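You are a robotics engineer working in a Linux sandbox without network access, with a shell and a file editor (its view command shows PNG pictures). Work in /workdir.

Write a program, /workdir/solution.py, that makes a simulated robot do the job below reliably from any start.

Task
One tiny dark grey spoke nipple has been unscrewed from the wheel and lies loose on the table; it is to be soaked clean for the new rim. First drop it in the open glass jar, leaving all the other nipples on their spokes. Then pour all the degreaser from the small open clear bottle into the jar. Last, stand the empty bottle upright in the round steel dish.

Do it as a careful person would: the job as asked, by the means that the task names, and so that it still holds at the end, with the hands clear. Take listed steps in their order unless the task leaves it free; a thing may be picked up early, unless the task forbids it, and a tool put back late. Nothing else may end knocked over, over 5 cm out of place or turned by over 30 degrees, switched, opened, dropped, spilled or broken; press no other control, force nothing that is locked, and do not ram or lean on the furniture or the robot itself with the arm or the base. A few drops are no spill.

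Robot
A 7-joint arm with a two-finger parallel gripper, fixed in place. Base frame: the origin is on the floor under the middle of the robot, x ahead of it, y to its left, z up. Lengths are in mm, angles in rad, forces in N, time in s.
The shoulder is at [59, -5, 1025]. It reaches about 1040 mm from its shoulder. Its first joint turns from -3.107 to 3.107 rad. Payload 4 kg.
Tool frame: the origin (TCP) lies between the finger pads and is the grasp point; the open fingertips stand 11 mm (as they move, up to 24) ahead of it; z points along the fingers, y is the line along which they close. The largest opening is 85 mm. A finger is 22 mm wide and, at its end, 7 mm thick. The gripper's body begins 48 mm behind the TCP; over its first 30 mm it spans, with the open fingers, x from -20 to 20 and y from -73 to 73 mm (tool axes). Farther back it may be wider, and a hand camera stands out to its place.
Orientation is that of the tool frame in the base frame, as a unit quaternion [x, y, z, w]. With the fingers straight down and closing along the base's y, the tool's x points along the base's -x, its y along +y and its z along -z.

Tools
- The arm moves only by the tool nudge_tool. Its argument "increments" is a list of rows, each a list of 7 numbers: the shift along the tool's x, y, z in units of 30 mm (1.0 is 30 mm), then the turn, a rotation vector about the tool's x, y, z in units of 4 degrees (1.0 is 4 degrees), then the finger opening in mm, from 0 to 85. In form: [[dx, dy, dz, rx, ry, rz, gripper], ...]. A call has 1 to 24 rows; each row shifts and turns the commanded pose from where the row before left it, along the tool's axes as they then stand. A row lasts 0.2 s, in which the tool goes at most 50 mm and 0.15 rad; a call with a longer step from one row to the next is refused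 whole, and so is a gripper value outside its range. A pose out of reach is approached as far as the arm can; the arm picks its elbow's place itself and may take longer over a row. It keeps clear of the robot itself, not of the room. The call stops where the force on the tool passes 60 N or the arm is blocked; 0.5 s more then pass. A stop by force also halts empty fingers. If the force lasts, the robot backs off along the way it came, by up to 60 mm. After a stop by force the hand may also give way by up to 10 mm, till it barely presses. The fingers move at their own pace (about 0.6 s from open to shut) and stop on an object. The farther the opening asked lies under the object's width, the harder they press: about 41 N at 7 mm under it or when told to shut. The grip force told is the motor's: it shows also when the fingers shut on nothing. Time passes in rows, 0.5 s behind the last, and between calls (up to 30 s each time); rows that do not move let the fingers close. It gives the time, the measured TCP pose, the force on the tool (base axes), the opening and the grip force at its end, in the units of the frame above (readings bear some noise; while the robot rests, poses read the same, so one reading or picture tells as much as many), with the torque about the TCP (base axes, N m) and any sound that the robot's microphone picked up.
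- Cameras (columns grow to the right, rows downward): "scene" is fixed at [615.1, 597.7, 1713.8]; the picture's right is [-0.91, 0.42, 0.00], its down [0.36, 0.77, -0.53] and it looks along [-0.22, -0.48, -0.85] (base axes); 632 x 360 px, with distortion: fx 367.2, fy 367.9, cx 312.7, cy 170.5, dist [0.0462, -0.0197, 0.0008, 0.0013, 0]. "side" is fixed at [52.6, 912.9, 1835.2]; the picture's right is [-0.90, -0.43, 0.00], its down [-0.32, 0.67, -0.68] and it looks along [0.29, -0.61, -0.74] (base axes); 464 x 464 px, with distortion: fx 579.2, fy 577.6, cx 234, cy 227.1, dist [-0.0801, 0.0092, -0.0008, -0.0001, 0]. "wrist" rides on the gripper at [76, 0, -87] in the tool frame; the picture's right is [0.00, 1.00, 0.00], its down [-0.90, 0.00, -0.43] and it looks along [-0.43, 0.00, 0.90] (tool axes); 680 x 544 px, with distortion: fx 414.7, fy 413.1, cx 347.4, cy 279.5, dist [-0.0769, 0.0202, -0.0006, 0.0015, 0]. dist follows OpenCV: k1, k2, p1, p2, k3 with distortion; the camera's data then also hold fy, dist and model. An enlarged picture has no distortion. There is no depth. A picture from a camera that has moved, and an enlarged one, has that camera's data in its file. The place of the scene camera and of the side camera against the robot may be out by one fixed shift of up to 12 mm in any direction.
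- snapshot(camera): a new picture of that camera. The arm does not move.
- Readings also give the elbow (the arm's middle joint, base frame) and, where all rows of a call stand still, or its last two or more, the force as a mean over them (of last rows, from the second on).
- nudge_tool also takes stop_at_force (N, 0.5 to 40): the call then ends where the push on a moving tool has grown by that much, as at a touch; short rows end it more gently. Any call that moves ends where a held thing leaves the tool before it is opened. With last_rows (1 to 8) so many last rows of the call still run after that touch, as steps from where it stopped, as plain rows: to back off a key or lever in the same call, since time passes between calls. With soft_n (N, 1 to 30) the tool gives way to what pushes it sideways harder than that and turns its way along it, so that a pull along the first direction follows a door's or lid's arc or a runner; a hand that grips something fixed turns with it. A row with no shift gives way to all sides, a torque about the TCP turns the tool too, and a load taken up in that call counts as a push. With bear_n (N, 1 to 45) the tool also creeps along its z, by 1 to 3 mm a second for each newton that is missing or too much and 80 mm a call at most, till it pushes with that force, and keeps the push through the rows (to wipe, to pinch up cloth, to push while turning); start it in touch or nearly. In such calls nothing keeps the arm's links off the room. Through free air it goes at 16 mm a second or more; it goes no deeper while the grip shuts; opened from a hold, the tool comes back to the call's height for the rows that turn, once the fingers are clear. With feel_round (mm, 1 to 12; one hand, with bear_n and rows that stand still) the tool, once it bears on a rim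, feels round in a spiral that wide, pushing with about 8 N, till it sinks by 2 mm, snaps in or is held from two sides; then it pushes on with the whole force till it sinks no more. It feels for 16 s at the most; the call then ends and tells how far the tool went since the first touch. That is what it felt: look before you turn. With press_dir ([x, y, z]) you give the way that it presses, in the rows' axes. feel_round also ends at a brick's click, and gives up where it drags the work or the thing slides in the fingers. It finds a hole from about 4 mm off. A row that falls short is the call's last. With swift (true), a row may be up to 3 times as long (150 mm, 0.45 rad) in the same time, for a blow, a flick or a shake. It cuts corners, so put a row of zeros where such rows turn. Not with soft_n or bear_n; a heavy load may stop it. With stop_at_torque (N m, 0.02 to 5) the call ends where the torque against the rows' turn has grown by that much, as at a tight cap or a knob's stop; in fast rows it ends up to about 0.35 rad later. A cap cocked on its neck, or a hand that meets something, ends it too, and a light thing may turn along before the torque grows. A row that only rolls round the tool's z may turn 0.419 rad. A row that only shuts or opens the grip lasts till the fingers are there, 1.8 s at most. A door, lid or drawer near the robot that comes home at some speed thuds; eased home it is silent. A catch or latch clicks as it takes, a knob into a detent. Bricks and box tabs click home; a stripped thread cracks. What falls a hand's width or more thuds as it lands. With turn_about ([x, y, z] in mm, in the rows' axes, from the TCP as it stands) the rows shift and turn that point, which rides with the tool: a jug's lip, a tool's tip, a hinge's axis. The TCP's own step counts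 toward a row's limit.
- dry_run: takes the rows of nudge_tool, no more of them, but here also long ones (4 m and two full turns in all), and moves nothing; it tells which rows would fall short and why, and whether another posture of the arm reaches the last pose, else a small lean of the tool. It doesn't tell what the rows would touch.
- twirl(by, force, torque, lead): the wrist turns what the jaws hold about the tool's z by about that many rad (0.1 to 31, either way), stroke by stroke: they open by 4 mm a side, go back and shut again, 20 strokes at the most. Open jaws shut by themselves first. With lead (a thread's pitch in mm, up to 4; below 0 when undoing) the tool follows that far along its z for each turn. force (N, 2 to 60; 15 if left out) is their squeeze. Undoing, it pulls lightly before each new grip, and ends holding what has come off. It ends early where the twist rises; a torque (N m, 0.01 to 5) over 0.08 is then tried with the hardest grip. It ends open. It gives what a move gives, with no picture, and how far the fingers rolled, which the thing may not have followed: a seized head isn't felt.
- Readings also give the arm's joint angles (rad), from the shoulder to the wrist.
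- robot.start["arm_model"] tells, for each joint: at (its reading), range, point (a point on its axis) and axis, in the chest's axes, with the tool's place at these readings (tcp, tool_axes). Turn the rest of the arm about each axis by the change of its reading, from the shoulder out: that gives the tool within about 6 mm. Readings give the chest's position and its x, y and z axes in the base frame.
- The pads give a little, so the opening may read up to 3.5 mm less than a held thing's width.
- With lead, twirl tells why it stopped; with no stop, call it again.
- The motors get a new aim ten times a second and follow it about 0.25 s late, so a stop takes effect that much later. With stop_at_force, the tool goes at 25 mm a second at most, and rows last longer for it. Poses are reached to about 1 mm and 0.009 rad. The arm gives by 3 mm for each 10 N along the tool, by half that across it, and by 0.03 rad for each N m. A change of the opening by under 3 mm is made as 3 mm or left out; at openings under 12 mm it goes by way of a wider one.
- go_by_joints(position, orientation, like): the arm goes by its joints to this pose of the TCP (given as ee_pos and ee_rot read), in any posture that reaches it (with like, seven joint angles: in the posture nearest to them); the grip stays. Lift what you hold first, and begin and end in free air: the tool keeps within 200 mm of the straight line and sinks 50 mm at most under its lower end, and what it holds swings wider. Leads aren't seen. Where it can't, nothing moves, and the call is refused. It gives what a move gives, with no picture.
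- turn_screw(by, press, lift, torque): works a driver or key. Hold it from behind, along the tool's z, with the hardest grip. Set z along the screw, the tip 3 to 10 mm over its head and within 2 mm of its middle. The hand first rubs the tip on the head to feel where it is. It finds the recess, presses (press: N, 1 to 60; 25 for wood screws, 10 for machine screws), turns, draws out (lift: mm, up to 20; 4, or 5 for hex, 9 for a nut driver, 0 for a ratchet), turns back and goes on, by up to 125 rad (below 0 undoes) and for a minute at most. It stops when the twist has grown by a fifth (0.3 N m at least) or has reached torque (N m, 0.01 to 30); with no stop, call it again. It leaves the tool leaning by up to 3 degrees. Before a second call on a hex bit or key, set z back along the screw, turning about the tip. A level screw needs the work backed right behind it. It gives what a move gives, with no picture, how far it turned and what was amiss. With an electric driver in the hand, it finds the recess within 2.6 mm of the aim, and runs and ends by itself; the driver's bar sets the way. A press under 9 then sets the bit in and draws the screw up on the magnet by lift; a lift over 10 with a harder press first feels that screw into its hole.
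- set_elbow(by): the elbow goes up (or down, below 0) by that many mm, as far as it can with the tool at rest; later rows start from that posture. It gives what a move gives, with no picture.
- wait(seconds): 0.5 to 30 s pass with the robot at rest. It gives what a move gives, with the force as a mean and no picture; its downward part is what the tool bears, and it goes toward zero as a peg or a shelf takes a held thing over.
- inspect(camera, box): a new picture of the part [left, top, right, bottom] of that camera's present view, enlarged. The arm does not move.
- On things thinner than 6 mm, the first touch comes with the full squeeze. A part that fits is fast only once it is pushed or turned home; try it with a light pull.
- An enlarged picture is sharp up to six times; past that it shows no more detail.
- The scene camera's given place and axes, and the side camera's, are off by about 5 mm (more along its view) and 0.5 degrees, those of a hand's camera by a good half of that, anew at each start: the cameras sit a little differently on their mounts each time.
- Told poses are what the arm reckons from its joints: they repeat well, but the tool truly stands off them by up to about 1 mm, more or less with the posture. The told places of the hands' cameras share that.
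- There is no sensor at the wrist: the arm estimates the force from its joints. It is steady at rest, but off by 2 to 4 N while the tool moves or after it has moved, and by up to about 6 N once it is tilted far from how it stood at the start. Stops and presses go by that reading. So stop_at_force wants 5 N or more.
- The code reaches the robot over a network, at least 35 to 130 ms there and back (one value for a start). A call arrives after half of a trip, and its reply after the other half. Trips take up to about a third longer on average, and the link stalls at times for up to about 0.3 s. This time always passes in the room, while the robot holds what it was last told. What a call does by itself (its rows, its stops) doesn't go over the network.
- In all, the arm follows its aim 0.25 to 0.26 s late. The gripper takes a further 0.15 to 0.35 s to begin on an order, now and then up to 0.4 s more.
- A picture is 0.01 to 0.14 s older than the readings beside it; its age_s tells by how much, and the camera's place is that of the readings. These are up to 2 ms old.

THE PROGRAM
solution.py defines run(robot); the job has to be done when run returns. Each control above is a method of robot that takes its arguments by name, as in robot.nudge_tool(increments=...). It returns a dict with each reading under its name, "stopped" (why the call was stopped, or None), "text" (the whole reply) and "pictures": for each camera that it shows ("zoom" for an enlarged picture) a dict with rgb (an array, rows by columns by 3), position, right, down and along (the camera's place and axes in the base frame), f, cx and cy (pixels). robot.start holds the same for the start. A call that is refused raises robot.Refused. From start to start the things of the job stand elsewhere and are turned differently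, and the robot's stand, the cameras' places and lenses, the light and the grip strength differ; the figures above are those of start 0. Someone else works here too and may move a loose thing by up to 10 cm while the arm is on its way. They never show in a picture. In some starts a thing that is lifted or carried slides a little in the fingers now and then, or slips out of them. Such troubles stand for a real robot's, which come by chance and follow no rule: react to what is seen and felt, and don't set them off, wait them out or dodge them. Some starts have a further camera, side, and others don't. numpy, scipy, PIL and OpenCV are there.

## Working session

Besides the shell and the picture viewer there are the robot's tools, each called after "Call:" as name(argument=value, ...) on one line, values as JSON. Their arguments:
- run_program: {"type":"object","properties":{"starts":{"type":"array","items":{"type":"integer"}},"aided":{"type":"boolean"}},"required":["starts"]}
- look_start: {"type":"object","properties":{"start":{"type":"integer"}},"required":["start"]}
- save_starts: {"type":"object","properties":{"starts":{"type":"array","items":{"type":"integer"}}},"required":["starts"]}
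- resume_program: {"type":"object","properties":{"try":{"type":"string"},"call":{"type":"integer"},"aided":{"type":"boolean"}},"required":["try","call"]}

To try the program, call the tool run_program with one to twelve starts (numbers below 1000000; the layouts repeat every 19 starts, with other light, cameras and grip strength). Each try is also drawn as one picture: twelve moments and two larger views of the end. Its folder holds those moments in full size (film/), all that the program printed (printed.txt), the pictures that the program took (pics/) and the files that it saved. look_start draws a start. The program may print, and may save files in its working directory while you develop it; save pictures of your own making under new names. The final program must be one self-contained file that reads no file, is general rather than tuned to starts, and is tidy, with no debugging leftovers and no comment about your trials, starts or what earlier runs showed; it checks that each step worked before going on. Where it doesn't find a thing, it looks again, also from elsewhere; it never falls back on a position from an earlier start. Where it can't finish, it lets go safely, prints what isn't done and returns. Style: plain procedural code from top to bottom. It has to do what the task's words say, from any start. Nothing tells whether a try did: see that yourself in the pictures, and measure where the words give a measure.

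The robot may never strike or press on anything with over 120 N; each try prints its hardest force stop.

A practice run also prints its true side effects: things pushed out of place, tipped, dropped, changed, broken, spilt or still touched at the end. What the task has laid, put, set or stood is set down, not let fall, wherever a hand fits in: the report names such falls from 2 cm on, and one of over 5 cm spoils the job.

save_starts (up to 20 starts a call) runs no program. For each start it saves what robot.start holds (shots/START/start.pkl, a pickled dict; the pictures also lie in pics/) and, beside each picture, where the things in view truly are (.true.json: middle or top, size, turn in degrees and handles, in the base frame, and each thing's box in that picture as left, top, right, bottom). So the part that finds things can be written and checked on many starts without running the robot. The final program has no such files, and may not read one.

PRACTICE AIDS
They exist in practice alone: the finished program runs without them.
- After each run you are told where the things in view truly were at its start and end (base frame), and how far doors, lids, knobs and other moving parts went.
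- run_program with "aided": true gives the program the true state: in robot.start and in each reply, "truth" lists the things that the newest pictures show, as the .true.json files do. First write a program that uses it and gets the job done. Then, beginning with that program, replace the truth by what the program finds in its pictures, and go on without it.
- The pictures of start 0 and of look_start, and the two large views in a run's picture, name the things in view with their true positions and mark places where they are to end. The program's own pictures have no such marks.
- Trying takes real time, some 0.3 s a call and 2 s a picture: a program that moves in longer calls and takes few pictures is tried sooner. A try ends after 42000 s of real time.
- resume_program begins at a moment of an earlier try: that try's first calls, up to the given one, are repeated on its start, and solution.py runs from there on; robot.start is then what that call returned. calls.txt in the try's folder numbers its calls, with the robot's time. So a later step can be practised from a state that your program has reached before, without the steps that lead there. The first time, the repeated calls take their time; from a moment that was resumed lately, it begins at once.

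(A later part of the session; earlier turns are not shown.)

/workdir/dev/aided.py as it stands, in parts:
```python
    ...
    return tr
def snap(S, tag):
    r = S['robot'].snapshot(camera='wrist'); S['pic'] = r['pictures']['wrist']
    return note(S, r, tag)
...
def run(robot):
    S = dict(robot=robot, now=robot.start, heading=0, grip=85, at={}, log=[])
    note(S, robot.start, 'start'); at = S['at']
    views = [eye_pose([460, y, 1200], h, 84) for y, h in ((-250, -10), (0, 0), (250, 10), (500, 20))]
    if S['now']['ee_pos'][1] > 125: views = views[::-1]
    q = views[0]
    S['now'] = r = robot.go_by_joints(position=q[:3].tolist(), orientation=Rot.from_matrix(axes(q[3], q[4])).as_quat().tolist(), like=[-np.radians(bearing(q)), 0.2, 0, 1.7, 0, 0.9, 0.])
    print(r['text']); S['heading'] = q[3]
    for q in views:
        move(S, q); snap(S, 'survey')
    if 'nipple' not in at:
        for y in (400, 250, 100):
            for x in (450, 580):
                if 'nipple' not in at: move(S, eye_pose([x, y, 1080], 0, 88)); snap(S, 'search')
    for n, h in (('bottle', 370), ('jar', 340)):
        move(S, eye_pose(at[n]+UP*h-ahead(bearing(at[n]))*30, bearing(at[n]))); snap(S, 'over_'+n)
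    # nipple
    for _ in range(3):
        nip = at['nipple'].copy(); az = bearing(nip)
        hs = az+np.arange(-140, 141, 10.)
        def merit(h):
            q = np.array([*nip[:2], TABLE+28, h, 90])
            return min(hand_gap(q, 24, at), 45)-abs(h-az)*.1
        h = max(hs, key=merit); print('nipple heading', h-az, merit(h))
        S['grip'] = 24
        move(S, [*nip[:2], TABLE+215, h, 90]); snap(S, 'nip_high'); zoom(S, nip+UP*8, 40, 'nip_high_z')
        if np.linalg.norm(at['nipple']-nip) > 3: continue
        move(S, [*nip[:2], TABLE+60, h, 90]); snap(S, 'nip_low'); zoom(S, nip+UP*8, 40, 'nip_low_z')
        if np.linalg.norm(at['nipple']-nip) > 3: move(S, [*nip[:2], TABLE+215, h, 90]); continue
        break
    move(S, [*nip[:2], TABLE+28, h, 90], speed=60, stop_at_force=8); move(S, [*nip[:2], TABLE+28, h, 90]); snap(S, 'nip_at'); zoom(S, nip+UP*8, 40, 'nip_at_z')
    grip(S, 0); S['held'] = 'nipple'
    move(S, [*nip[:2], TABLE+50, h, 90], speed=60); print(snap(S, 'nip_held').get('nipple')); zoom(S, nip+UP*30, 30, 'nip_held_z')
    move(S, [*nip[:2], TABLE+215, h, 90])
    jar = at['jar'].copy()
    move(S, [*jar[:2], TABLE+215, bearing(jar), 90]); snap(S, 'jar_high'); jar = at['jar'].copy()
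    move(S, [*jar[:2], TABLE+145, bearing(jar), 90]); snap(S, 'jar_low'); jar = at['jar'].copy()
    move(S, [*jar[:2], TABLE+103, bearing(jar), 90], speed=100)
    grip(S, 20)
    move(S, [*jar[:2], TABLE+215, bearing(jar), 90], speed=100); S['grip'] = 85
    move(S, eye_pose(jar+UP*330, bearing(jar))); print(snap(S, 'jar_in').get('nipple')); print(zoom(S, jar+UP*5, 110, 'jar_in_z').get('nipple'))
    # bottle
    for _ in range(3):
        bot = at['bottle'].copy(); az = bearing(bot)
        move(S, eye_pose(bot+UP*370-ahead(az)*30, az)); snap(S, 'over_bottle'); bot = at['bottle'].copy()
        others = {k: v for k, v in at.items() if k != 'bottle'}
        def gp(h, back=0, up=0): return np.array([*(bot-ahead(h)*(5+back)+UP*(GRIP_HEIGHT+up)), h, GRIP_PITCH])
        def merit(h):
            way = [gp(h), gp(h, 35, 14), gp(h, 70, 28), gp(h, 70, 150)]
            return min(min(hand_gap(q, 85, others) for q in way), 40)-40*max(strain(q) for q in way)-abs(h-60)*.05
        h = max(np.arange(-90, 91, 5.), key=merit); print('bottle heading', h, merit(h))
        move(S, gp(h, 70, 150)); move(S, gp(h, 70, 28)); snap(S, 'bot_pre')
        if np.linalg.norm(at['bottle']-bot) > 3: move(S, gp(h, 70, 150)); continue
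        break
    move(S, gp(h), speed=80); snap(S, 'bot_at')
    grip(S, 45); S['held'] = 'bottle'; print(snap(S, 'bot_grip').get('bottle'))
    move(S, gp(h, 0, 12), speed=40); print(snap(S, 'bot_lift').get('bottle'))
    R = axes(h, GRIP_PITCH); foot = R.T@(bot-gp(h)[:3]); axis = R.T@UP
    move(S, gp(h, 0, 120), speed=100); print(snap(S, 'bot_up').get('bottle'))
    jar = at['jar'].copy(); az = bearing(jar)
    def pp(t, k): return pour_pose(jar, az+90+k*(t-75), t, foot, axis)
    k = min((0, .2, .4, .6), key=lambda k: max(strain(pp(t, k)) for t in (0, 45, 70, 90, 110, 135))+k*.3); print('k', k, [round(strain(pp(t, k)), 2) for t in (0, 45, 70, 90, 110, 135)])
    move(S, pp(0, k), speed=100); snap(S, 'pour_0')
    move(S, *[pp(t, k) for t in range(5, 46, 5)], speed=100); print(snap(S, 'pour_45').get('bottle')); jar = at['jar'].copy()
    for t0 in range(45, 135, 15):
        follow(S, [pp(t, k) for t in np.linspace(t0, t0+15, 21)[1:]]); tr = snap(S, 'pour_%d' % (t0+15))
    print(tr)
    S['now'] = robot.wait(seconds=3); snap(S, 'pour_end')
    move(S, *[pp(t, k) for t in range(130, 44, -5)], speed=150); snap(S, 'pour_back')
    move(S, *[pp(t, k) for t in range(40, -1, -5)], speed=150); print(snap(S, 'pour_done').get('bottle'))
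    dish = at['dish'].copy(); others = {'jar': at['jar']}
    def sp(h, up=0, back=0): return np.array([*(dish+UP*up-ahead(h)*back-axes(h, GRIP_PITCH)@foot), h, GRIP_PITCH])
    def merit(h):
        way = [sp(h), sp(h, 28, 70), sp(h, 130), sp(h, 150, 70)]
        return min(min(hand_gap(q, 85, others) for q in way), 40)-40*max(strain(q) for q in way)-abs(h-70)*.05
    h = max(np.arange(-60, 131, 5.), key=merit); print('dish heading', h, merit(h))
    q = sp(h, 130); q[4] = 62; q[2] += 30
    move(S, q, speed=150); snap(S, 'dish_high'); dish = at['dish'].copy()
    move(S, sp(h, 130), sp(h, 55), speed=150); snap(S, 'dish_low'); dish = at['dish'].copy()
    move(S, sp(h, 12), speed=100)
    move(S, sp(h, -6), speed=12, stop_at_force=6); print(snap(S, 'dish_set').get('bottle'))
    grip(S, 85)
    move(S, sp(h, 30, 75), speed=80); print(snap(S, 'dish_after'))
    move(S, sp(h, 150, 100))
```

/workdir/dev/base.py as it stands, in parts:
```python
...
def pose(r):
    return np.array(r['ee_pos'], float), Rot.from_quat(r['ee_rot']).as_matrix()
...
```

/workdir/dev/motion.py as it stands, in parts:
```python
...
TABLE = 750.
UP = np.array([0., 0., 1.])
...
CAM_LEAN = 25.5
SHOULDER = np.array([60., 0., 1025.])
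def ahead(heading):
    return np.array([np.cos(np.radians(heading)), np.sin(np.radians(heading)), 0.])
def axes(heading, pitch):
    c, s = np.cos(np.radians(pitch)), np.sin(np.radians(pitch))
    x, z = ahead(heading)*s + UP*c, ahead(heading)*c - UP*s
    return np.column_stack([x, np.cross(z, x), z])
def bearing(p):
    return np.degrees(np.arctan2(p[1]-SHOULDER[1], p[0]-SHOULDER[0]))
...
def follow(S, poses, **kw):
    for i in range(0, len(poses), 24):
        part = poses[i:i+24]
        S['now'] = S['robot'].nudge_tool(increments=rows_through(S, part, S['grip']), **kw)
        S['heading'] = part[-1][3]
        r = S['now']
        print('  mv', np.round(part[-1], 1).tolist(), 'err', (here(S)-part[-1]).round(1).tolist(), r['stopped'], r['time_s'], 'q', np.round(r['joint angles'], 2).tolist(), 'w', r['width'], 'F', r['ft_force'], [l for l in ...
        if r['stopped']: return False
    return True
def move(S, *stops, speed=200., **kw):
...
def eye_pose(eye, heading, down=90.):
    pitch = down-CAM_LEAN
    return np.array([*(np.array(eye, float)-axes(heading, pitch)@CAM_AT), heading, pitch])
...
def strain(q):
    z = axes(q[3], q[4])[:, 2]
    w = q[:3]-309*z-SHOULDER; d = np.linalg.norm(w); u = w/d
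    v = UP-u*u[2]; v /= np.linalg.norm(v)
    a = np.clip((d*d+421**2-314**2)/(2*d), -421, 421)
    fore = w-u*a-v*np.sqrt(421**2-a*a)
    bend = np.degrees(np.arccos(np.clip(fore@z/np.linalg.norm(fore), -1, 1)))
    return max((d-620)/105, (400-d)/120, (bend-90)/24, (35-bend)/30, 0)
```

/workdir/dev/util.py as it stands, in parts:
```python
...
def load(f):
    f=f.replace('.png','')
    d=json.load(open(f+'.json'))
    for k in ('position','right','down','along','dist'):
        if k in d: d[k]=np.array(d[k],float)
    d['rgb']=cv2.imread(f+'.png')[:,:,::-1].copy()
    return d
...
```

```bash
cd /workdir/runs/004_start1; cut -c1-230 printed.txt | sed 's/None //; s/, /,/g' | head -78
```

```text
time_s: 9.0
ee_pos: [441.5,493.4,1086.9]
ee_rot: [0.948,0.165,0.269,-0.046]
ft_force: [-0.1,0.0,-0.6]
moment: [0.11,-0.42,0.19]
width: 85.3
gripper_force: 0.0
joint angles: [-1.491,-1.141,-1.112,1.262,-1.323,1.557,0.129]
elbow: [20.1,383.0,1195.0]
chest position: [-0.1,-0.1,1024.8]
chest axes: [[1.0,0.0,0.0],[0.0,1.0,0.0],[0.0,0.0,1.0]]
  mv [441.3,493.2,1087.0,20.0,58.5] err [0.3,0.1,0.0,0.3,0.3] 10.2 q [-1.5,-1.13,-1.12,1.25,-1.32,1.56,0.14] w 85.3 F [-0.4,-0.2,-1.5] []
  mv [440.4,246.6,1087.0,10.0,58.5] err [-0.6,-0.9,-1.0,0.2,-0.2] 12.6 q [-1.48,-1.01,-0.93,1.84,-1.15,1.48,0.64] w 85.3 F [-1.0,1.5,-1.8] []
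  mv [440.1,0.0,1087.0,0.0,58.5] err [-1.1,-0.0,1.0,-0.0,0.3] 14.9 q [-1.77,-0.67,-0.88,2.02,-0.97,1.3,1.06] w 85.3 F [0.7,-1.2,-1.1] []
  mv [440.4,-246.6,1087.0,-10.0,58.5] err [-0.4,0.5,1.3,-0.3,-0.2] 17.5 q [-2.67,-0.29,-1.53,1.83,-0.83,1.1,1.23] w 85.3 F [-1.1,0.3,-1.6] []
  mv [563.5,-25.8,1009.7,-2.9,64.5] err [-0.6,0.1,-1.0,-0.2,-0.0] 19.9 q [-2.28,-0.62,-1.63,1.81,-0.98,1.03,0.88] w 85.3 F [0.3,0.1,-0.9] []
  mv [428.6,179.1,979.7,25.9,64.5] err [-0.9,-0.5,1.0,0.2,-0.0] 22.3 q [-1.51,-0.5,-1.44,2.12,-0.96,0.87,1.01] w 85.3 F [0.2,-0.3,0.2] []
nipple heading 70.0 34.84803273982686
  mv [579.0,85.0,965.0,79.3,90.0] err [0.4,0.0,0.2,0.1,-0.2] 25.3 q [-2.48,-0.78,-2.05,1.31,-0.68,1.44,1.77] w 24.4 F [-0.2,0.7,-0.9] []
  mv [579.0,85.0,810.0,79.3,90.0] err [-0.8,-0.1,0.0,-0.0,0.1] 27.1 q [-2.5,-0.97,-2.17,1.51,-0.85,1.13,1.9] w 24.4 F [-0.7,0.9,0.9] []
  mv [579.0,85.0,778.0,79.3,90.0] err [0.1,0.3,-0.5,-0.0,0.0] 29.2 q [-2.52,-1.02,-2.2,1.53,-0.9,1.08,1.92] w 24.4 F [1.8,0.9,0.2] []
  mv [579.0,85.0,778.0,79.3,90.0] err [0.4,-0.3,0.2,-0.0,0.1] 30.4 q [-2.51,-1.01,-2.2,1.54,-0.9,1.06,1.93] w 24.4 F [1.3,1.4,0.2] []
  grip 0 5.7 39.0 31.6
  mv [579.0,85.0,800.0,79.3,90.0] err [0.4,0.1,0.6,0.1,0.1] 33.0 q [-2.51,-0.98,-2.17,1.52,-0.87,1.12,1.91] w 5.7 F [-0.2,1.5,-1.4] []
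{'name': 'spoke nipple','centre': [579.0,86.0,780.0],'size': [6.0,6.0,14.0],'yaw': -9.0,'tilt': 1,'foot_top_z': [773.0,787.0]}
  mv [579.0,85.0,965.0,79.3,90.0] err [-0.7,-1.5,0.5,-0.0,-0.1] 35.0 q [-2.48,-0.78,-2.05,1.31,-0.68,1.44,1.77] w 5.7 F [1.1,0.3,-2.2] []
  mv [484.0,206.0,965.0,25.9,90.0] err [0.0,0.9,-0.5,-0.0,-0.1] 37.8 q [-2.02,-0.82,-1.76,1.52,-0.81,1.48,0.73] w 5.7 F [-0.5,1.1,-3.3] []
  mv [484.0,206.0,895.0,25.9,90.0] err [-0.4,-0.9,-0.7,-0.0,-0.2] 39.1 q [-2.02,-0.9,-1.82,1.63,-0.9,1.34,0.8] w 5.7 F [0.7,0.6,-1.0] []
  mv [484.0,206.0,853.0,25.9,90.0] err [0.3,0.0,0.0,-0.0,-0.2] 40.8 q [-2.04,-0.96,-1.87,1.68,-0.96,1.26,0.84] w 5.7 F [1.0,0.1,-1.2] []
  grip 20 20.0 0.0 41.7
  mv [484.0,206.0,965.0,25.9,90.0] err [0.0,-0.1,-0.6,-0.0,-0.1] 44.6 q [-2.02,-0.82,-1.76,1.52,-0.81,1.48,0.73] w 20.0 F [0.1,0.1,-0.7] []
  mv [455.6,192.2,969.7,25.9,64.5] err [0.3,0.2,0.9,-0.1,-0.3] 47.3 q [-1.64,-0.56,-1.56,2.07,-1.03,0.88,1.03] w 85.3 F [0.0,0.8,-1.2] []
{'name': 'spoke nipple','centre': [484.0,205.0,761.0],'size': [6.0,6.0,14.0],'yaw': -8.0,'tilt': 0,'foot_top_z': [754.0,768.0]}
{'name': 'spoke nipple','centre': [484.0,205.0,761.0],'size': [6.0,6.0,14.0],'yaw': -8.0,'tilt': 0,'foot_top_z': [754.0,768.0]}
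  mv [563.5,-25.8,1009.7,-2.9,64.5] err [0.9,0.0,-0.2,0.3,0.4] 49.7 q [-2.29,-0.62,-1.64,1.8,-0.98,1.05,0.88] w 85.3 F [0.1,1.9,-1.4] []
bottle heading 60.0 40.0
  mv [587.5,-94.0,980.0,60.0,22.0] err [-5.6,18.0,8.0,-15.6,10.7] 53.1 q [-3.06,-1.0,-1.73,1.85,-1.72,2.05,2.35] w 85.3 F [-0.4,-0.1,-0.9] ['out of reach,approached as far as the arm can: row 12 (row 12: join
  mv [587.5,-94.0,858.0,60.0,22.0] err [-4.9,19.0,127.6,-15.6,10.6] 53.9 q [-3.06,-1.0,-1.73,1.86,-1.72,2.05,2.35] w 85.3 F [-0.5,-0.9,-1.3] ['out of reach,approached as far as the arm can: row 1 (row 1: join
  mv [622.5,-33.3,830.0,60.0,22.0] err [-38.7,-38.5,149.6,-15.1,10.2] 54.9 q [-3.06,-1.02,-1.74,1.86,-1.74,2.05,2.37] w 85.3 F [-0.6,-1.0,-1.5] ['out of reach,approached as far as the arm can: row 2 (row 2: j
  grip 45 45.2 0.0 56.1
{'name': 'bottle of degreaser','centre': [625.0,-29.0,829.0],'size': [58.0,58.0,158.0],'yaw': 34.0,'tilt': 0,'foot_top_z': [750.0,908.0]}
  mv [622.5,-33.3,842.0,60.0,22.0] err [-35.8,-34.8,130.8,-14.7,10.1] 57.3 q [-3.06,-1.03,-1.76,1.86,-1.74,2.04,2.38] w 45.2 F [0.3,-0.1,-0.4] ['out of reach,approached as far as the arm can: row 3 (row 3: jo
{'name': 'bottle of degreaser','centre': [625.0,-29.0,829.0],'size': [58.0,58.0,158.0],'yaw': 34.0,'tilt': 0,'foot_top_z': [750.0,908.0]}
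  mv [622.5,-33.3,950.0,60.0,22.0] err [-34.0,-30.8,21.9,-13.8,9.7] 58.3 q [-3.06,-1.03,-1.77,1.85,-1.75,2.05,2.38] w 45.2 F [0.2,0.0,-0.9] ['out of reach,approached as far as the arm can: row 2 (row 2: joint
{'name': 'bottle of degreaser','centre': [625.0,-29.0,829.0],'size': [58.0,58.0,158.0],'yaw': 34.0,'tilt': 0,'foot_top_z': [750.0,908.0]}
k 0.2 [0,0,0,0,0,0]
  mv [489.5,177.5,945.0,100.9,22.0] err [0.1,-0.5,0.5,0.1,-0.2] 63.1 q [-2.95,-0.95,-2.38,1.66,-1.29,1.98,2.76] w 45.2 F [-0.1,1.2,-0.5] []
  mv [511.0,131.6,897.5,109.9,67.0] err [-0.3,-0.6,0.2,-0.2,0.0] 67.5 q [-2.56,-0.83,-2.08,1.59,-0.99,1.53,2.6] w 45.2 F [-1.1,1.3,-0.3] []
{'name': 'bottle of degreaser','centre': [625.0,-29.0,829.0],'size': [58.0,58.0,158.0],'yaw': 34.0,'tilt': 0,'foot_top_z': [750.0,908.0]}
  mv [518.3,124.9,889.4,112.9,82.0] err [-0.8,-0.1,0.4,0.0,0.1] 72.1 q [-2.37,-0.85,-1.97,1.6,-0.9,1.37,2.53] w 45.2 F [-0.1,2.1,-1.6] []
  mv [524.1,123.5,892.7,115.9,97.0] err [-0.6,0.5,0.5,-0.0,-0.1] 76.7 q [-2.15,-0.89,-1.85,1.63,-0.81,1.22,2.45] w 45.2 F [0.9,0.2,-0.6] []
  mv [527.5,127.2,899.0,118.9,112.0] err [-0.6,-0.8,-0.1,0.3,0.1] 81.3 q [-1.96,-0.99,-1.74,1.66,-0.72,1.09,2.35] w 45.2 F [-1.6,-0.4,-2.7] []
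  mv [526.3,138.1,905.1,121.9,127.0] err [-0.4,-0.0,0.1,-0.1,0.1] 85.9 q [-1.78,-1.14,-1.65,1.68,-0.64,1.0,2.22] w 45.2 F [0.4,1.1,-2.5] []
  mv [521.2,152.7,914.7,124.9,142.0] err [0.9,-0.5,0.3,-0.2,-0.3] 90.5 q [-1.64,-1.31,-1.58,1.7,-0.57,0.95,2.1] w 45.2 F [0.7,1.1,-1.8] []
  mv [518.2,162.1,919.7,127.9,157.0] err [-0.6,0.1,0.0,0.4,-0.1] 95.1 q [-1.52,-1.53,-1.52,1.73,-0.52,0.89,1.99] w 45.2 F [-0.3,-0.2,-1.0] []
{'nipple': {'name': 'spoke nipple','centre': [484.0,205.0,761.0],'size': [6.0,6.0,14.0],'yaw': -8.0,'tilt': 0,'foot_top_z': [754.0,768.0]},'jar': {'name': 'glass jar','centre': [484.0,206.0,801.0],'size': [100.0,10
  mv [511.0,131.6,897.5,109.9,67.0] err [0.7,-0.5,0.3,-0.3,0.3] 103.9 q [-2.56,-0.82,-2.1,1.58,-0.98,1.51,2.59] w 45.2 F [-0.4,1.0,-0.1] []
  mv [489.5,177.5,945.0,100.9,22.0] err [0.2,-0.0,-0.1,0.1,-0.1] 107.2 q [-2.96,-0.95,-2.39,1.66,-1.28,1.97,2.76] w 45.2 F [-0.1,-0.6,-0.8] []
{'name': 'bottle of degreaser','centre': [625.0,-29.0,829.0],'size': [58.0,58.0,158.0],'yaw': 34.0,'tilt': 0,'foot_top_z': [750.0,908.0]}
dish heading 5.0 36.75
  mv [479.5,434.4,988.1,9.0,60.3] err [-0.3,-0.2,-0.5,-0.2,-0.0] 113.0 q [-1.49,-0.96,-1.64,1.47,-0.93,1.06,-0.05] w 45.2 F [0.0,-0.8,-1.6] []
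  mv [479.0,445.6,990.0,5.0,62.0] err [-0.5,-0.2,0.6,0.1,-0.1] 113.9 q [-1.52,-0.99,-1.63,1.38,-0.91,1.14,-0.17] w 45.2 F [0.1,1.1,-0.7] []
  mv [479.0,445.6,885.0,5.0,22.0] err [-0.2,0.5,-0.5,0.0,0.2] 118.8 q [-1.39,-2.19,-0.76,1.86,-1.85,1.24,-0.24] w 45.2 F [0.7,0.5,-1.4] []
  mv [479.0,445.6,842.0,5.0,22.0] err [-0.5,0.3,37.6,0.2,0.4] 119.8 q [-1.39,-2.2,-0.77,1.86,-1.85,1.24,-0.25] w 45.2 F [0.7,-0.7,-1.2] ["out of reach,approached as far as the arm can: row 2 (row 2: the arm w
  mv [479.0,445.6,826.3,5.0,22.0] err [-0.6,0.8,52.0,0.1,0.3] 125.1 q [-1.38,-2.2,-0.78,1.86,-1.84,1.23,-0.25] w 45.2 F [0.4,0.0,-1.3] []
Traceback (most recent call last):
  File "solution.py",line 198,in run
    move(S,sp(h,-6),speed=12,stop_at_force=6); print(snap(S,'dish_set').get('bottle'))
    ~~~~^^^^^^^^^^^^^^^^^^^^^^^^^^^^^^^^^^^^^^^^^
  File "solution.py",line 48,in move
    return follow(S,np.column_stack([np.interp(s,at,way[:,k]) for k in range(5)]),**kw)
  File "solution.py",line 34,in follow
    S['now'] = S['robot'].nudge_tool(increments=rows_through(S,part,S['grip']),**kw)
               ~~~~~~~~~~~~~~~~~~~~~^^^^^^^^^^^^^^^^^^^^^^^^^^^^^^^^^^^^^^^^^^^^^^^^^^^
```

```bash
cd /workdir; python3 - <<'E'
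s=open('dev/aided.py').read()
s=s.replace("like=[-np.radians(bearing(q)), 0.2, 0, 1.7, 0, 0.9, 0.])","like=[np.radians(bearing(q)), 0.2, 0, 1.7, 0, 0.9, np.radians(q[3]-bearing(q))])")
s=s.replace("print(r['text']); S['heading'] = q[3]","print(r['joint angles']); S['heading'] = q[3]; elbow(S)")
s=s.replace("move(S, gp(h, 70, 150)); move(S, gp(h, 70, 28))","elbow(S); move(S, gp(h, 70, 150)); elbow(S); move(S, gp(h, 70, 28))")
s=s.replace("move(S, pp(0, k), speed=100);","move(S, pp(0, k), speed=100); elbow(S);")
s=s.replace("move(S, q, speed=150);","move(S, q, speed=150); elbow(S);")
s=s.replace("move(S, [*nip[:2], TABLE+215, h, 90]); snap(S, 'nip_high')","move(S, [*nip[:2], TABLE+215, h, 90]); elbow(S); snap(S, 'nip_high')")
import re
s=re.sub(r"print\((snap\(S, '\w+'\)|zoom\(S, [^)]*\))\.get\('(\w+)'\)\)",r"show(\1, '\2')",s)
s=s.replace("print(tr)","show(tr, 'bottle')").replace("print(snap(S, 'dish_after'))","show(snap(S, 'dish_after'), 'bottle')")
s=s.replace("def snap(","""def show(tr, n):
    t = tr.get(n, {}); print('   TRUE', n, {k: v for k, v in t.items() if k not in ('name', 'size', 'box')})
def elbow(S):
    e = S['now']['elbow']; S['now'] = r = S['robot'].set_elbow(by=300); print('  elbow', e, r['elbow'], np.round(r['joint angles'], 2).tolist(), r['time_s'])
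def snap(""")
open('dev/aided.py','w').write(s)
s=open('dev/motion.py').read()
s=s.replace("if r['stopped']: return False","if r['stopped'] or 'out of reach' in r['text']: return False")
open('dev/motion.py','w').write(s)
E
cat dev/motion.py dev/aided.py > solution.py; cat > dev/pr.sh <<'E'
#!/bin/bash
sed 's/None //; s/, /,/g; s/\.0\b//g' $1/printed.txt | cut -c1-${2:-200}
E
chmod +x dev/pr.sh
```

```text
(no output)
```

Call:
run_program(starts=[1], aided=true)

```text
start 1: the program crashed; ended at 100 s after 71 calls; force stops 0; side effects: degreaser bottle tipped; degreaser bottle is still touched; picture: runs/005_start1/film.png
truly, at the start (base frame, mm): spoke nipple middle [579.0, 85.0, 757.0], turned -9.0 degrees; glass jar middle [484.0, 206.0, 801.0], turned 78.0 degrees; bottle of degreaser middle [625.0, -29.0, 829.0], turned 34.0 degrees; nipple dish top [484.0, 446.0, 764.0], turned -140.0 degrees; steel parts dish middle [484.0, 446.0, 771.0], turned -140.0 degrees
truly, at the end (base frame, mm): spoke nipple middle [512.0, 195.0, 757.0], turned 5.0 degrees; glass jar middle [484.0, 206.0, 801.0], turned 78.0 degrees; bottle of degreaser middle [526.0, 135.0, 899.0], turned 4.0 degrees; nipple dish top [484.0, 446.0, 764.0], turned -140.0 degrees; steel parts dish middle [484.0, 446.0, 771.0], turned -140.0 degrees; spoke 5 anticlockwise of the valve hole middle [824.0, 342.0, 842.0], turned to 0.0 degrees (shut 0.0, open 25.0); spoke 6 anticlockwise of the valve hole middle [855.0, 309.0, 867.0], turned to -0.0 degrees (shut 0.0, open 25.0); spoke 3 anticlockwise of the valve hole middle [821.0, 358.0, 842.0], turned to -0.0 degrees (shut 0.0, open 25.0); spoke 7 anticlockwise of the valve hole middle [864.0, 292.0, 842.0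], turned to 0.0 degrees (shut 0.0, open 25.0); spoke 8 anticlockwise of the valve hole middle [868.0, 299.0, 868.0], turned to 0.0 degrees (shut 0.0, open 25.0); spoke 4 anticlockwise of the valve hole middle [828.0, 367.0, 867.0], turned to -0.0 degrees (shut 0.0, open 25.0); spoke 9 anticlockwise of the valve hole middle [878.0, 284.0, 836.0], turned to 0.0 degrees (shut 0.0, open 25.0); spoke 2 anticlockwise of the valve hole middle [827.0, 383.0, 862.0], turned to -0.0 degrees (shut 0.0, open 25.0); flat screwdriver middle [831.0, -158.0, 760.0], turned -14.0 degrees; spoke 1 anticlockwise of the valve hole middle [833.0, 419.0, 825.0], turned to -0.0 degrees (shut 0.0, open 25.0); spoke 10 anticlockwise of the valve hole middle [928.0, 283.0, 850.0], turned to 0.0 degrees (shut 0.0, open 25.0)
truly, parts that move: spoke 6 anticlockwise of the valve hole turns from 0 (shut) to 25 (open) degrees: -0 at the start, -0 to -0 on the way, -0 at the end; spoke 8 anticlockwise of the valve hole turns from 0 (shut) to 25 (open) degrees: 0 at the start, 0 to 0 on the way, 0 at the end; spoke 7 anticlockwise of the valve hole turns from 0 (shut) to 25 (open) degrees: 0 at the start, 0 to 0 on the way, 0 at the end; spoke 5 anticlockwise of the valve hole turns from 0 (shut) to 25 (open) degrees: 0 at the start, 0 to 0 on the way, 0 at the end; spoke 9 anticlockwise of the valve hole turns from 0 (shut) to 25 (open) degrees: 0 at the start, 0 to 0 on the way, 0 at the end; spoke 3 anticlockwise of the valve hole turns from 0 (shut) to 25 (open) degrees: -0 at the start, -0 to -0 on the way, -0 at the end; spoke 4 anticlockwise of the valve hole turns from 0 (shut) to 25 (open) degrees: -0 at the start, -0 to -0 on the way, -0 at the end; spoke 2 anticlockwise of the valve hole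 turns from 0 (shut) to 25 (open) degrees: -0 at the start, -0 to -0 on the way, -0 at the end
oot_top_z': [870.0, 1028.0]}
k 0.2 [0, 0, 0, 0, 0, 0]
  mv [489.5, 177.5, 945.0, 100.9, 22.0] err [1.0, 0.6, 1.4, -0.3, -0.4] None 74.1 q [2.48, -0.94, 2.46, 1.7, -0.64, 1.17, 2.28] w 55.6 F [-0.3, -0.3, -3.4] []
  elbow [334.9, -194.9, 1277.0] [357.1, -81.0, 1312.1] [2.82, -0.82, 3.04, 1.69, -0.96, 1.46, 2.54] 76.0
  mv [511.0, 131.6, 897.5, 109.9, 67.0] err [0.0, 0.2, -0.4, -0.1, -0.1] None 80.4 q [2.75, -0.68, 2.52, 1.63, -0.02, 1.02, 1.8] w 55.6 F [-1.0, -0.5, -2.9] []
   TRUE bottle {'centre': [509.0, 135.0, 892.0], 'yaw': 77.0, 'tilt': 45, 'foot_top_z': [809.0, 976.0]}
  mv [518.3, 124.9, 889.4, 112.9, 82.0] err [-0.7, -1.1, 0.4, 0.1, 0.3] None 85.0 q [2.82, -0.68, 2.39, 1.64, 0.36, 1.02, 1.47] w 55.6 F [-1.2, 0.1, -2.8] []
  mv [524.1, 123.5, 892.7, 115.9, 97.0] err [-0.5, 0.2, 0.8, 0.2, -0.2] None 89.6 q [2.92, -0.68, 2.32, 1.67, 0.69, 1.08, 1.18] w 55.6 F [-0.5, 0.5, -3.4] []
  mv [527.5, 127.2, 899.0, 118.9, 112.0] err [-0.3, 0.2, 0.6, -0.2, 0.3] None 94.2 q [3.03, -0.75, 2.19, 1.7, 1.03, 1.29, 0.87] w 55.6 F [0.5, 1.9, -2.0] []
MOVED nipple [492. 189. 750.] [510. 195. 757.] pour_90
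  mv [526.3, 138.1, 905.1, 121.9, 127.0] err [-0.4, -1.8, -0.7, 0.2, -0.4] None 99.0 q [3.06, -1.22, 1.6, 1.75, 1.55, 2.04, 0.55] w 55.6 F [0.3, -0.3, -2.5] []
  mv [521.2, 152.7, 914.7, 124.9, 142.0] err [4.7, -16.4, -10.0, -2.8, -15.4] None 99.8 q [3.06, -1.22, 1.6, 1.75, 1.55, 2.04, 0.55] w 55.6 F [0.3, -0.3, -2.2] ['out of reach, approached as far as the arm can: row 1 (row 1: joint 1, 6 at its end (1 is at the shoulder); short by 4.0 mm and 0.017 rad)']
Traceback (most recent call last):
  File "solution.py", line 187, in run
    follow(S, [pp(t, k) for t in np.linspace(t0, t0+15, 21)[1:]]); tr = snap(S, 'pour_%d' % (t0+15))
    ~~~~~~^^^^^^^^^^^^^^^^^^^^^^^^^^^^^^^^^^^^^^^^^^^^^^^^^^^^^^^
  File "solution.py", line 34, in follow
    S['now'] = S['robot'].nudge_tool(increments=rows_through(S, part, S['grip']), **kw)
               ~~~~~~~~~~~~~~~~~~~~~^^^^^^^^^^^^^^^^^^^^^^^^^^^^^^^^^^^^^^^^^^^^^^^^^^^
Refused: row 1 steps farther than a row can; nothing moved
```

```bash
cd /workdir; dev/pr.sh runs/005_start1 170 | head -46
```

```text
[1.241,0.457,0.257,1.285,0.265,0.995,-0.782]
  elbow [126.1,175,1402] [126.1,175,1402] [1.24,0.46,0.26,1.28,0.26,1,-0.78] 10.8
  mv [441.3,493.2,1087,20,58.5] err [-0,-0,-0.7,0.1,-0.2] 11.9 q [1.25,0.45,0.26,1.3,0.27,0.98,-0.79] w 85.3 F [-0.2,0.9,-0.1] []
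  mv [440.4,246.6,1087,10,58.5] err [-0.1,-0.4,1,0.2,-0.1] 14.3 q [1.11,0.02,0.34,1.86,0.4,0.84,-0.8] w 85.3 F [0.2,0.5,-1.3] []
  mv [440.1,0,1087,0,58.5] err [-1.6,-0.3,0.8,-0.1,-0.1] 16.7 q [0.96,-0.32,0.69,2.07,0.45,0.82,-0.47] w 85.3 F [0.1,0.9,-1.7] []
  mv [440.4,-246.6,1087,-10,58.5] err [0.1,0.8,0.4,0.2,0.3] 19.1 q [1.08,-0.52,1.32,1.87,0.53,0.88,-0.05] w 85.3 F [-0.6,0.2,-0.9] []
  mv [563.5,-25.8,1009.7,-2.9,64.5] err [1.5,-0.9,0.3,-0.3,0.1] 21.5 q [2.18,-0.4,1.98,1.85,0.65,0.76,-0.55] w 85.3 F [0.3,-0.2,-1] []
  mv [428.6,179.1,979.7,25.9,64.5] err [-0.4,0.2,-1.3,-0.4,-0] 23.9 q [2.25,-0.23,1.64,2.18,0.56,0.56,-0.53] w 85.3 F [1,0.7,-1] []
nipple heading 70 34.84803273982686
  mv [579,85,965,79.3,90] err [1.1,0.6,0.2,0.2,-0.2] 27 q [2.67,-0.91,1.83,1.35,0.87,1.51,0.62] w 24.4 F [-1.9,2.5,-0.9] []
  elbow [358,-136.9,1288.9] [303.9,-34.8,1367] [2.93,-0.63,2.56,1.34,0.35,1.26,1] 29.2
  mv [579,85,810,79.3,90] err [-0.5,-0.1,-0.8,0.2,-0.2] 31.1 q [2.85,-0.88,2.41,1.56,0.68,0.96,0.74] w 24.4 F [0.4,-0.6,-0.1] []
  mv [579,85,778,79.3,90] err [0.1,0.1,-0.1,-0.3,-0.1] 33.1 q [2.86,-0.94,2.44,1.57,0.72,0.91,0.7] w 24.4 F [-0.4,1.2,-0.4] []
  mv [579,85,778,79.3,90] err [0.1,0,0.2,0.1,-0.2] 34.2 q [2.86,-0.94,2.44,1.57,0.72,0.91,0.71] w 24.4 F [-0.4,0.3,-1.3] []
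  grip 0 5.7 38.4 35.5
  mv [579,85,800,79.3,90] err [0.1,-0.2,0.3,0.1,0.4] 36.8 q [2.86,-0.9,2.43,1.55,0.68,0.96,0.74] w 5.7 F [0.3,0.5,-1.7] []
   TRUE nipple {'centre': [578,85,779],'yaw': -9,'tilt': 4,'foot_top_z': [772,786]}
  mv [579,85,965,79.3,90] err [-0.1,0,0.3,-0.2,-0.2] 39 q [2.81,-0.7,2.3,1.35,0.52,1.32,0.86] w 5.7 F [1.2,0.8,-1.4] []
  mv [484,206,965,25.9,90] err [-1,0.3,-0.6,0.3,-0.1] 41.8 q [2.96,-0.61,2.17,1.57,0.53,1.24,-0.43] w 5.7 F [0.2,-0.1,-1] []
  mv [484,206,895,25.9,90] err [0,0.2,-0.5,-0.3,-0.1] 43.3 q [2.98,-0.71,2.22,1.68,0.62,1.08,-0.51] w 5.7 F [0,0.1,-1.2] []
  mv [484,206,853,25.9,90] err [0.2,-0.4,-0.2,-0.3,0.1] 44.9 q [3.01,-0.77,2.26,1.72,0.69,0.99,-0.56] w 5.7 F [-0.6,0.6,-1.1] []
  grip 20 20 0.1 46
  mv [484,206,965,25.9,90] err [0.4,-0.2,0,0.3,-0.1] 48.2 q [2.95,-0.63,2.13,1.56,0.56,1.26,-0.44] w 20 F [0.3,0.5,-2] []
  mv [455.6,192.2,969.7,25.9,64.5] err [-0.8,0.5,-0.9,0,0.1] 50.1 q [2.55,-0.27,1.96,2.12,0.58,0.53,-0.52] w 85.3 F [0.5,1.6,-0.7] []
   TRUE nipple {'centre': [492,189,757],'yaw': -62,'tilt': 87,'foot_top_z': [753,760]}
   TRUE nipple {'centre': [492,189,757],'yaw': -62,'tilt': 87,'foot_top_z': [753,760]}
  mv [563.5,-25.8,1009.7,-2.9,64.5] err [0.2,-0.7,-0.1,-0.1,-0] 52.6 q [2.24,-0.34,2.11,1.86,0.52,0.7,-0.43] w 85.3 F [-0.2,0.6,-0.9] []
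bottle heading 60 40
  elbow [157.1,-97.1,1423] [153.1,-73.1,1429] [2.34,-0.3,2.26,1.86,0.41,0.67,-0.33] 53.9
  mv [587.5,-94,980,60,22] err [-0.2,1,0.3,-0,-0] 57.4 q [1.74,-1.5,1.48,1.62,0.48,0.93,1.14] w 85.3 F [-1,0.1,-0.8] []
  elbow [139.1,-412.1,1061.9] [257,-226.8,1319.8] [2.23,-0.8,2.91,1.6,-1.02,1.34,2.35] 61.6
  mv [587.5,-94,858,60,22] err [-0.3,0.7,-0.1,-0,-0.2] 63.3 q [2.05,-1.1,2.61,1.62,-0.81,1.03,2.42] w 85.3 F [-0.5,1.6,-1.5] []
  mv [622.5,-33.3,830,60,22] err [0.2,0,0,-0,-0.1] 65.3 q [2.16,-1.16,2.58,1.64,-0.9,0.88,2.48] w 85.3 F [-0.8,1,0.3] []
  grip 45 55.6 38.9 66.7
   TRUE bottle {'centre': [624,-28,829],'yaw': 35,'tilt': 0,'foot_top_z': [750,908]}
  mv [622.5,-33.3,842,60,22] err [0.1,-0.6,-0.7,0.1,-0.1] 68.1 q [2.15,-1.14,2.57,1.65,-0.9,0.89,2.46] w 55.6 F [-0.5,0.9,-3.6] []
   TRUE bottle {'centre': [624,-28,840],'yaw': 35,'tilt': 0,'foot_top_z': [761,919]}
  mv [622.5,-33.3,950,60,22] err [-0.2,0,0.2,0.2,-0] 70.3 q [2.14,-0.92,2.54,1.66,-0.9,0.99,2.27] w 55.6 F [-0.6,-0.1,-3.2] []
   TRUE bottle {'centre': [624,-28,949],'yaw': 35,'tilt': 0,'foot_top_z': [870,1028]}
k 0.2 [0,0,0,0,0,0]
  mv [489.5,177.5,945,100.9,22] err [1,0.6,1.4,-0.3,-0.4] 74.1 q [2.48,-0.94,2.46,1.7,-0.64,1.17,2.28] w 55.6 F [-0.3,-0.3,-3.4] []
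  elbow [334.9,-194.9,1277] [357.1,-81,1312.1] [2.82,-0.82,3.04,1.69,-0.96,1.46,2.54] 76
  mv [511,131.6,897.5,109.9,67] err [0,0.2,-0.4,-0.1,-0.1] 80.4 q [2.75,-0.68,2.52,1.63,-0.02,1.02,1.8] w 55.6 F [-1,-0.5,-2.9] []
   TRUE bottle {'centre': [509,135,892],'yaw': 77,'tilt': 45,'foot_top_z': [809,976]}
  mv [518.3,124.9,889.4,112.9,82] err [-0.7,-1.1,0.4,0.1,0.3] 85 q [2.82,-0.68,2.39,1.64,0.36,1.02,1.47] w 55.6 F [-1.2,0.1,-2.8] []
  mv [524.1,123.5,892.7,115.9,97] err [-0.5,0.2,0.8,0.2,-0.2] 89.6 q [2.92,-0.68,2.32,1.67,0.69,1.08,1.18] w 55.6 F [-0.5,0.5,-3.4] []
```

```bash
cd /workdir; cat > dev/kin.py <<'E'
import pickle, numpy as np, re, sys
sys.path.insert(0,'/workdir/dev')
from motion import *
np.set_printoptions(suppress=True,precision=2,linewidth=170)
st=pickle.load(open('/workdir/shots/1/start.pkl','rb')); M=st['arm_model']; CH=np.array(st['chest position'])
AT=np.array(M['at']);PT=np.array(M['point']);AX=np.array(M['axis']);AX/=np.linalg.norm(AX,axis=1)[:,None];RG=np.array(M['range'])
def rod(a,t):
    K=np.array([[0,-a[2],a[1]],[a[2],0,-a[0]],[-a[1],a[0],0]]); return np.eye(3)+np.sin(t)*K+(1-np.cos(t))*K@K
def fk(q):
    R=np.eye(3);t=np.zeros(3);P=[];A=[]
    for i in range(7):
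        P.append(R@PT[i]+t);A.append(R@AX[i])
        r=rod(AX[i],q[i]-AT[i]); t=t+R@(PT[i]-r@PT[i]); R=R@r
    p=R@np.array(M['tcp'])+t; P=np.array(P);A=np.array(A)
    return p+CH,R@np.array(M['tool_axes']).T,np.vstack([np.cross(A,p-P).T/1000,A.T]),P+CH
def step(q,pose,W=np.ones(7),k=0,q0=None):
    R1=axes(pose[3],pose[4])
    for it in range(3):
        p,R,J,_=fk(q); E=R1@R.T; e=np.r_[(pose[:3]-p)/1000,np.array([E[2,1]-E[1,2],E[0,2]-E[2,0],E[1,0]-E[0,1]])/2]
        Jp=(J*W).T@np.linalg.inv((J*W)@J.T+1e-6*np.eye(6)); q=q+Jp@e
        if k and it==0: q=q+(np.eye(7)-Jp@J)@(k*(q0-q))
    return q
def track(q,a,b,n=20,**kw):
    for s in np.linspace(0,1,n+1)[1:]: q=step(q,a+(b-a)*s,**kw)
    return q
if __name__=='__main__':
    L=[];prev=None
    for l in open(sys.argv[1]+'/printed.txt'):
        m=re.match(r'  mv (\[.*?\]) .* q (\[.*?\])',l)
        if m:
            cur=(np.array(eval(m[1])),np.array(eval(m[2])))
            if prev is not None and 'out of' not in l: L.append((prev,cur))
            prev=cur
        m=re.match(r'  elbow \[.*?\] \[.*?\] (\[.*?\])',l)
        if m and prev is not None: prev=(prev[0],np.array(eval(m[1])))
    for (a,qa),(b,qb) in L:
        q=track(qa,a,b)
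        if abs(qb-qa).max()>.15: print(qb-qa,'  err',q-qb)
E
python3 dev/kin.py runs/005_start1
```

```text
[-0.14 -0.43  0.08  0.56  0.13 -0.14 -0.01]   err [ 0.04 -0.    0.04 -0.   -0.01 -0.    0.  ]
[-0.15 -0.34  0.35  0.21  0.05 -0.02  0.33]   err [-0.03  0.01 -0.01 -0.   -0.02 -0.01  0.03]
[ 0.12 -0.2   0.63 -0.2   0.08  0.06  0.42]   err [-0.01  0.    0.    0.01  0.   -0.   -0.  ]
[ 1.1   0.12  0.66 -0.02  0.12 -0.12 -0.5 ]   err [-0.    0.   -0.    0.01 -0.01 -0.01  0.01]
[ 0.07  0.17 -0.34  0.33 -0.09 -0.2   0.02]   err [-0.01 -0.   -0.01 -0.   -0.02 -0.    0.02]
[ 0.42 -0.68  0.19 -0.83  0.31  0.95  1.15]   err [-0.    0.01  0.    0.01 -0.01 -0.01 -0.  ]
[-0.08 -0.25 -0.15  0.22  0.33 -0.3  -0.26]   err [ 0.12  0.06  0.24 -0.01 -0.22 -0.07  0.16]
[-0.05  0.2  -0.13 -0.2  -0.16  0.36  0.12]   err [-0.  0. -0.  0.  0. -0.  0.]
[ 0.15  0.09 -0.13  0.22  0.01 -0.08 -1.29]   err [ 0.18  0.1   0.34 -0.01 -0.21 -0.06  0.19]
[ 0.02 -0.1   0.05  0.11  0.09 -0.16 -0.08]   err [ 0.02  0.01  0.02 -0.01 -0.01 -0.    0.01]
[-0.06  0.14 -0.13 -0.16 -0.13  0.27  0.12]   err [-0.    0.    0.01  0.   -0.01 -0.   -0.  ]
[-0.4   0.36 -0.17  0.56  0.02 -0.73 -0.08]   err [ 0.01  0.01  0.01 -0.   -0.02 -0.    0.02]
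[-0.31 -0.07  0.15 -0.26 -0.06  0.17  0.09]   err [-0.01 -0.01 -0.02 -0.    0.02  0.01 -0.02]
[-0.6  -1.2  -0.78 -0.24  0.07  0.26  1.47]   err [-0.01 -0.   -0.01  0.    0.01  0.01 -0.  ]
[-0.18 -0.3  -0.3   0.02  0.21 -0.31  0.07]   err [ 0.18  0.07  0.32 -0.01 -0.23  0.19  0.14]
[ 0.11 -0.06 -0.03  0.02 -0.09 -0.15  0.06]   err [-0.   -0.01 -0.01  0.    0.01 -0.01 -0.01]
[-0.01  0.22 -0.03  0.01  0.    0.1  -0.19]   err [ 0.    0.01 -0.    0.   -0.    0.    0.  ]
[ 0.34 -0.02 -0.08  0.04  0.26  0.18  0.01]   err [-0.01  0.    0.    0.    0.01 -0.   -0.  ]
[-0.07  0.14 -0.52 -0.06  0.94 -0.44 -0.74]   err [ 0.46  0.07  0.74 -0.03 -0.47  0.12  0.41]
[ 0.07  0.   -0.13  0.01  0.38  0.   -0.33]   err [ 0.13  0.06  0.25 -0.   -0.19 -0.04  0.17]
[ 0.1   0.   -0.07  0.03  0.33  0.06 -0.29]   err [ 0.11  0.06  0.2  -0.01 -0.13 -0.06  0.11]
[ 0.11 -0.07 -0.13  0.03  0.34  0.21 -0.31]   err [ 0.13  0.09  0.25 -0.   -0.15 -0.13  0.12]
[ 0.03 -0.47 -0.59  0.05  0.52  0.75 -0.32]   err [ 0.2   0.45  0.71 -0.02 -0.37 -0.62  0.16]
```

```bash
cd /workdir
python3 - <<'E'
s=open('dev/motion.py').read()
s=s.replace("""    return max((d-620)/105, (400-d)/120, (bend-90)/24, (35-bend)/30, 0)""","""    lean = np.degrees(np.arcsin((w-fore)[:2]@u[:2]/np.linalg.norm(u[:2])/421))
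    return max((d-620)/105, (400-d)/120, (bend-90)/24, (35-bend)/30, (25-lean)/25, 0)
def look_pose(p, dist):
    h = bearing(p)
    def pose(pitch):
        return eye_pose(p-axes(h, pitch+CAM_LEAN-8)[:, 2]*dist, h, pitch+CAM_LEAN)
    return pose(min(range(50, 100, 4), key=lambda a: strain(pose(a))+abs(a-72)/60))""")
open('dev/motion.py','w').write(s)
s=open('dev/aided.py').read()
s=s.replace("views = [eye_pose([460, y, 1200], h, 84) for y, h in ((-250, -10), (0, 0), (250, 10), (500, 20))]","views = [np.array([*(SHOULDER[:2]+ahead(h)[:2]*r), 1085, h, 76]) for h, r in ((-32, 560), (-10, 530), (12, 530), (34, 560), (52, 600))]")
s=s.replace("move(S, eye_pose(at[n]+UP*h-ahead(bearing(at[n]))*30, bearing(at[n])))","move(S, look_pose(at[n]+UP*h, 230))").replace("(('bottle', 370), ('jar', 340))","(('bottle', 140), ('jar', 102))")
s=s.replace("move(S, eye_pose(jar+UP*330, bearing(jar)))","move(S, look_pose(jar+UP*102, 230))")
s=s.replace("move(S, eye_pose(bot+UP*370-ahead(az)*30, az))","move(S, look_pose(bot+UP*140, 230))")
s=s.replace("""        for y in (400, 250, 100):
            for x in (450, 580):
                if 'nipple' not in at: move(S, eye_pose([x, y, 1080], 0, 88)); snap(S, 'search')""","""        for y in (300, 150, 20):
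            for x in (480, 600):
                if 'nipple' not in at: move(S, look_pose(np.array([x, y, 750]), 330)); snap(S, 'search')""")
open('dev/aided.py','w').write(s)
E
cat dev/motion.py dev/aided.py > solution.py
```

```text
(no output)
```

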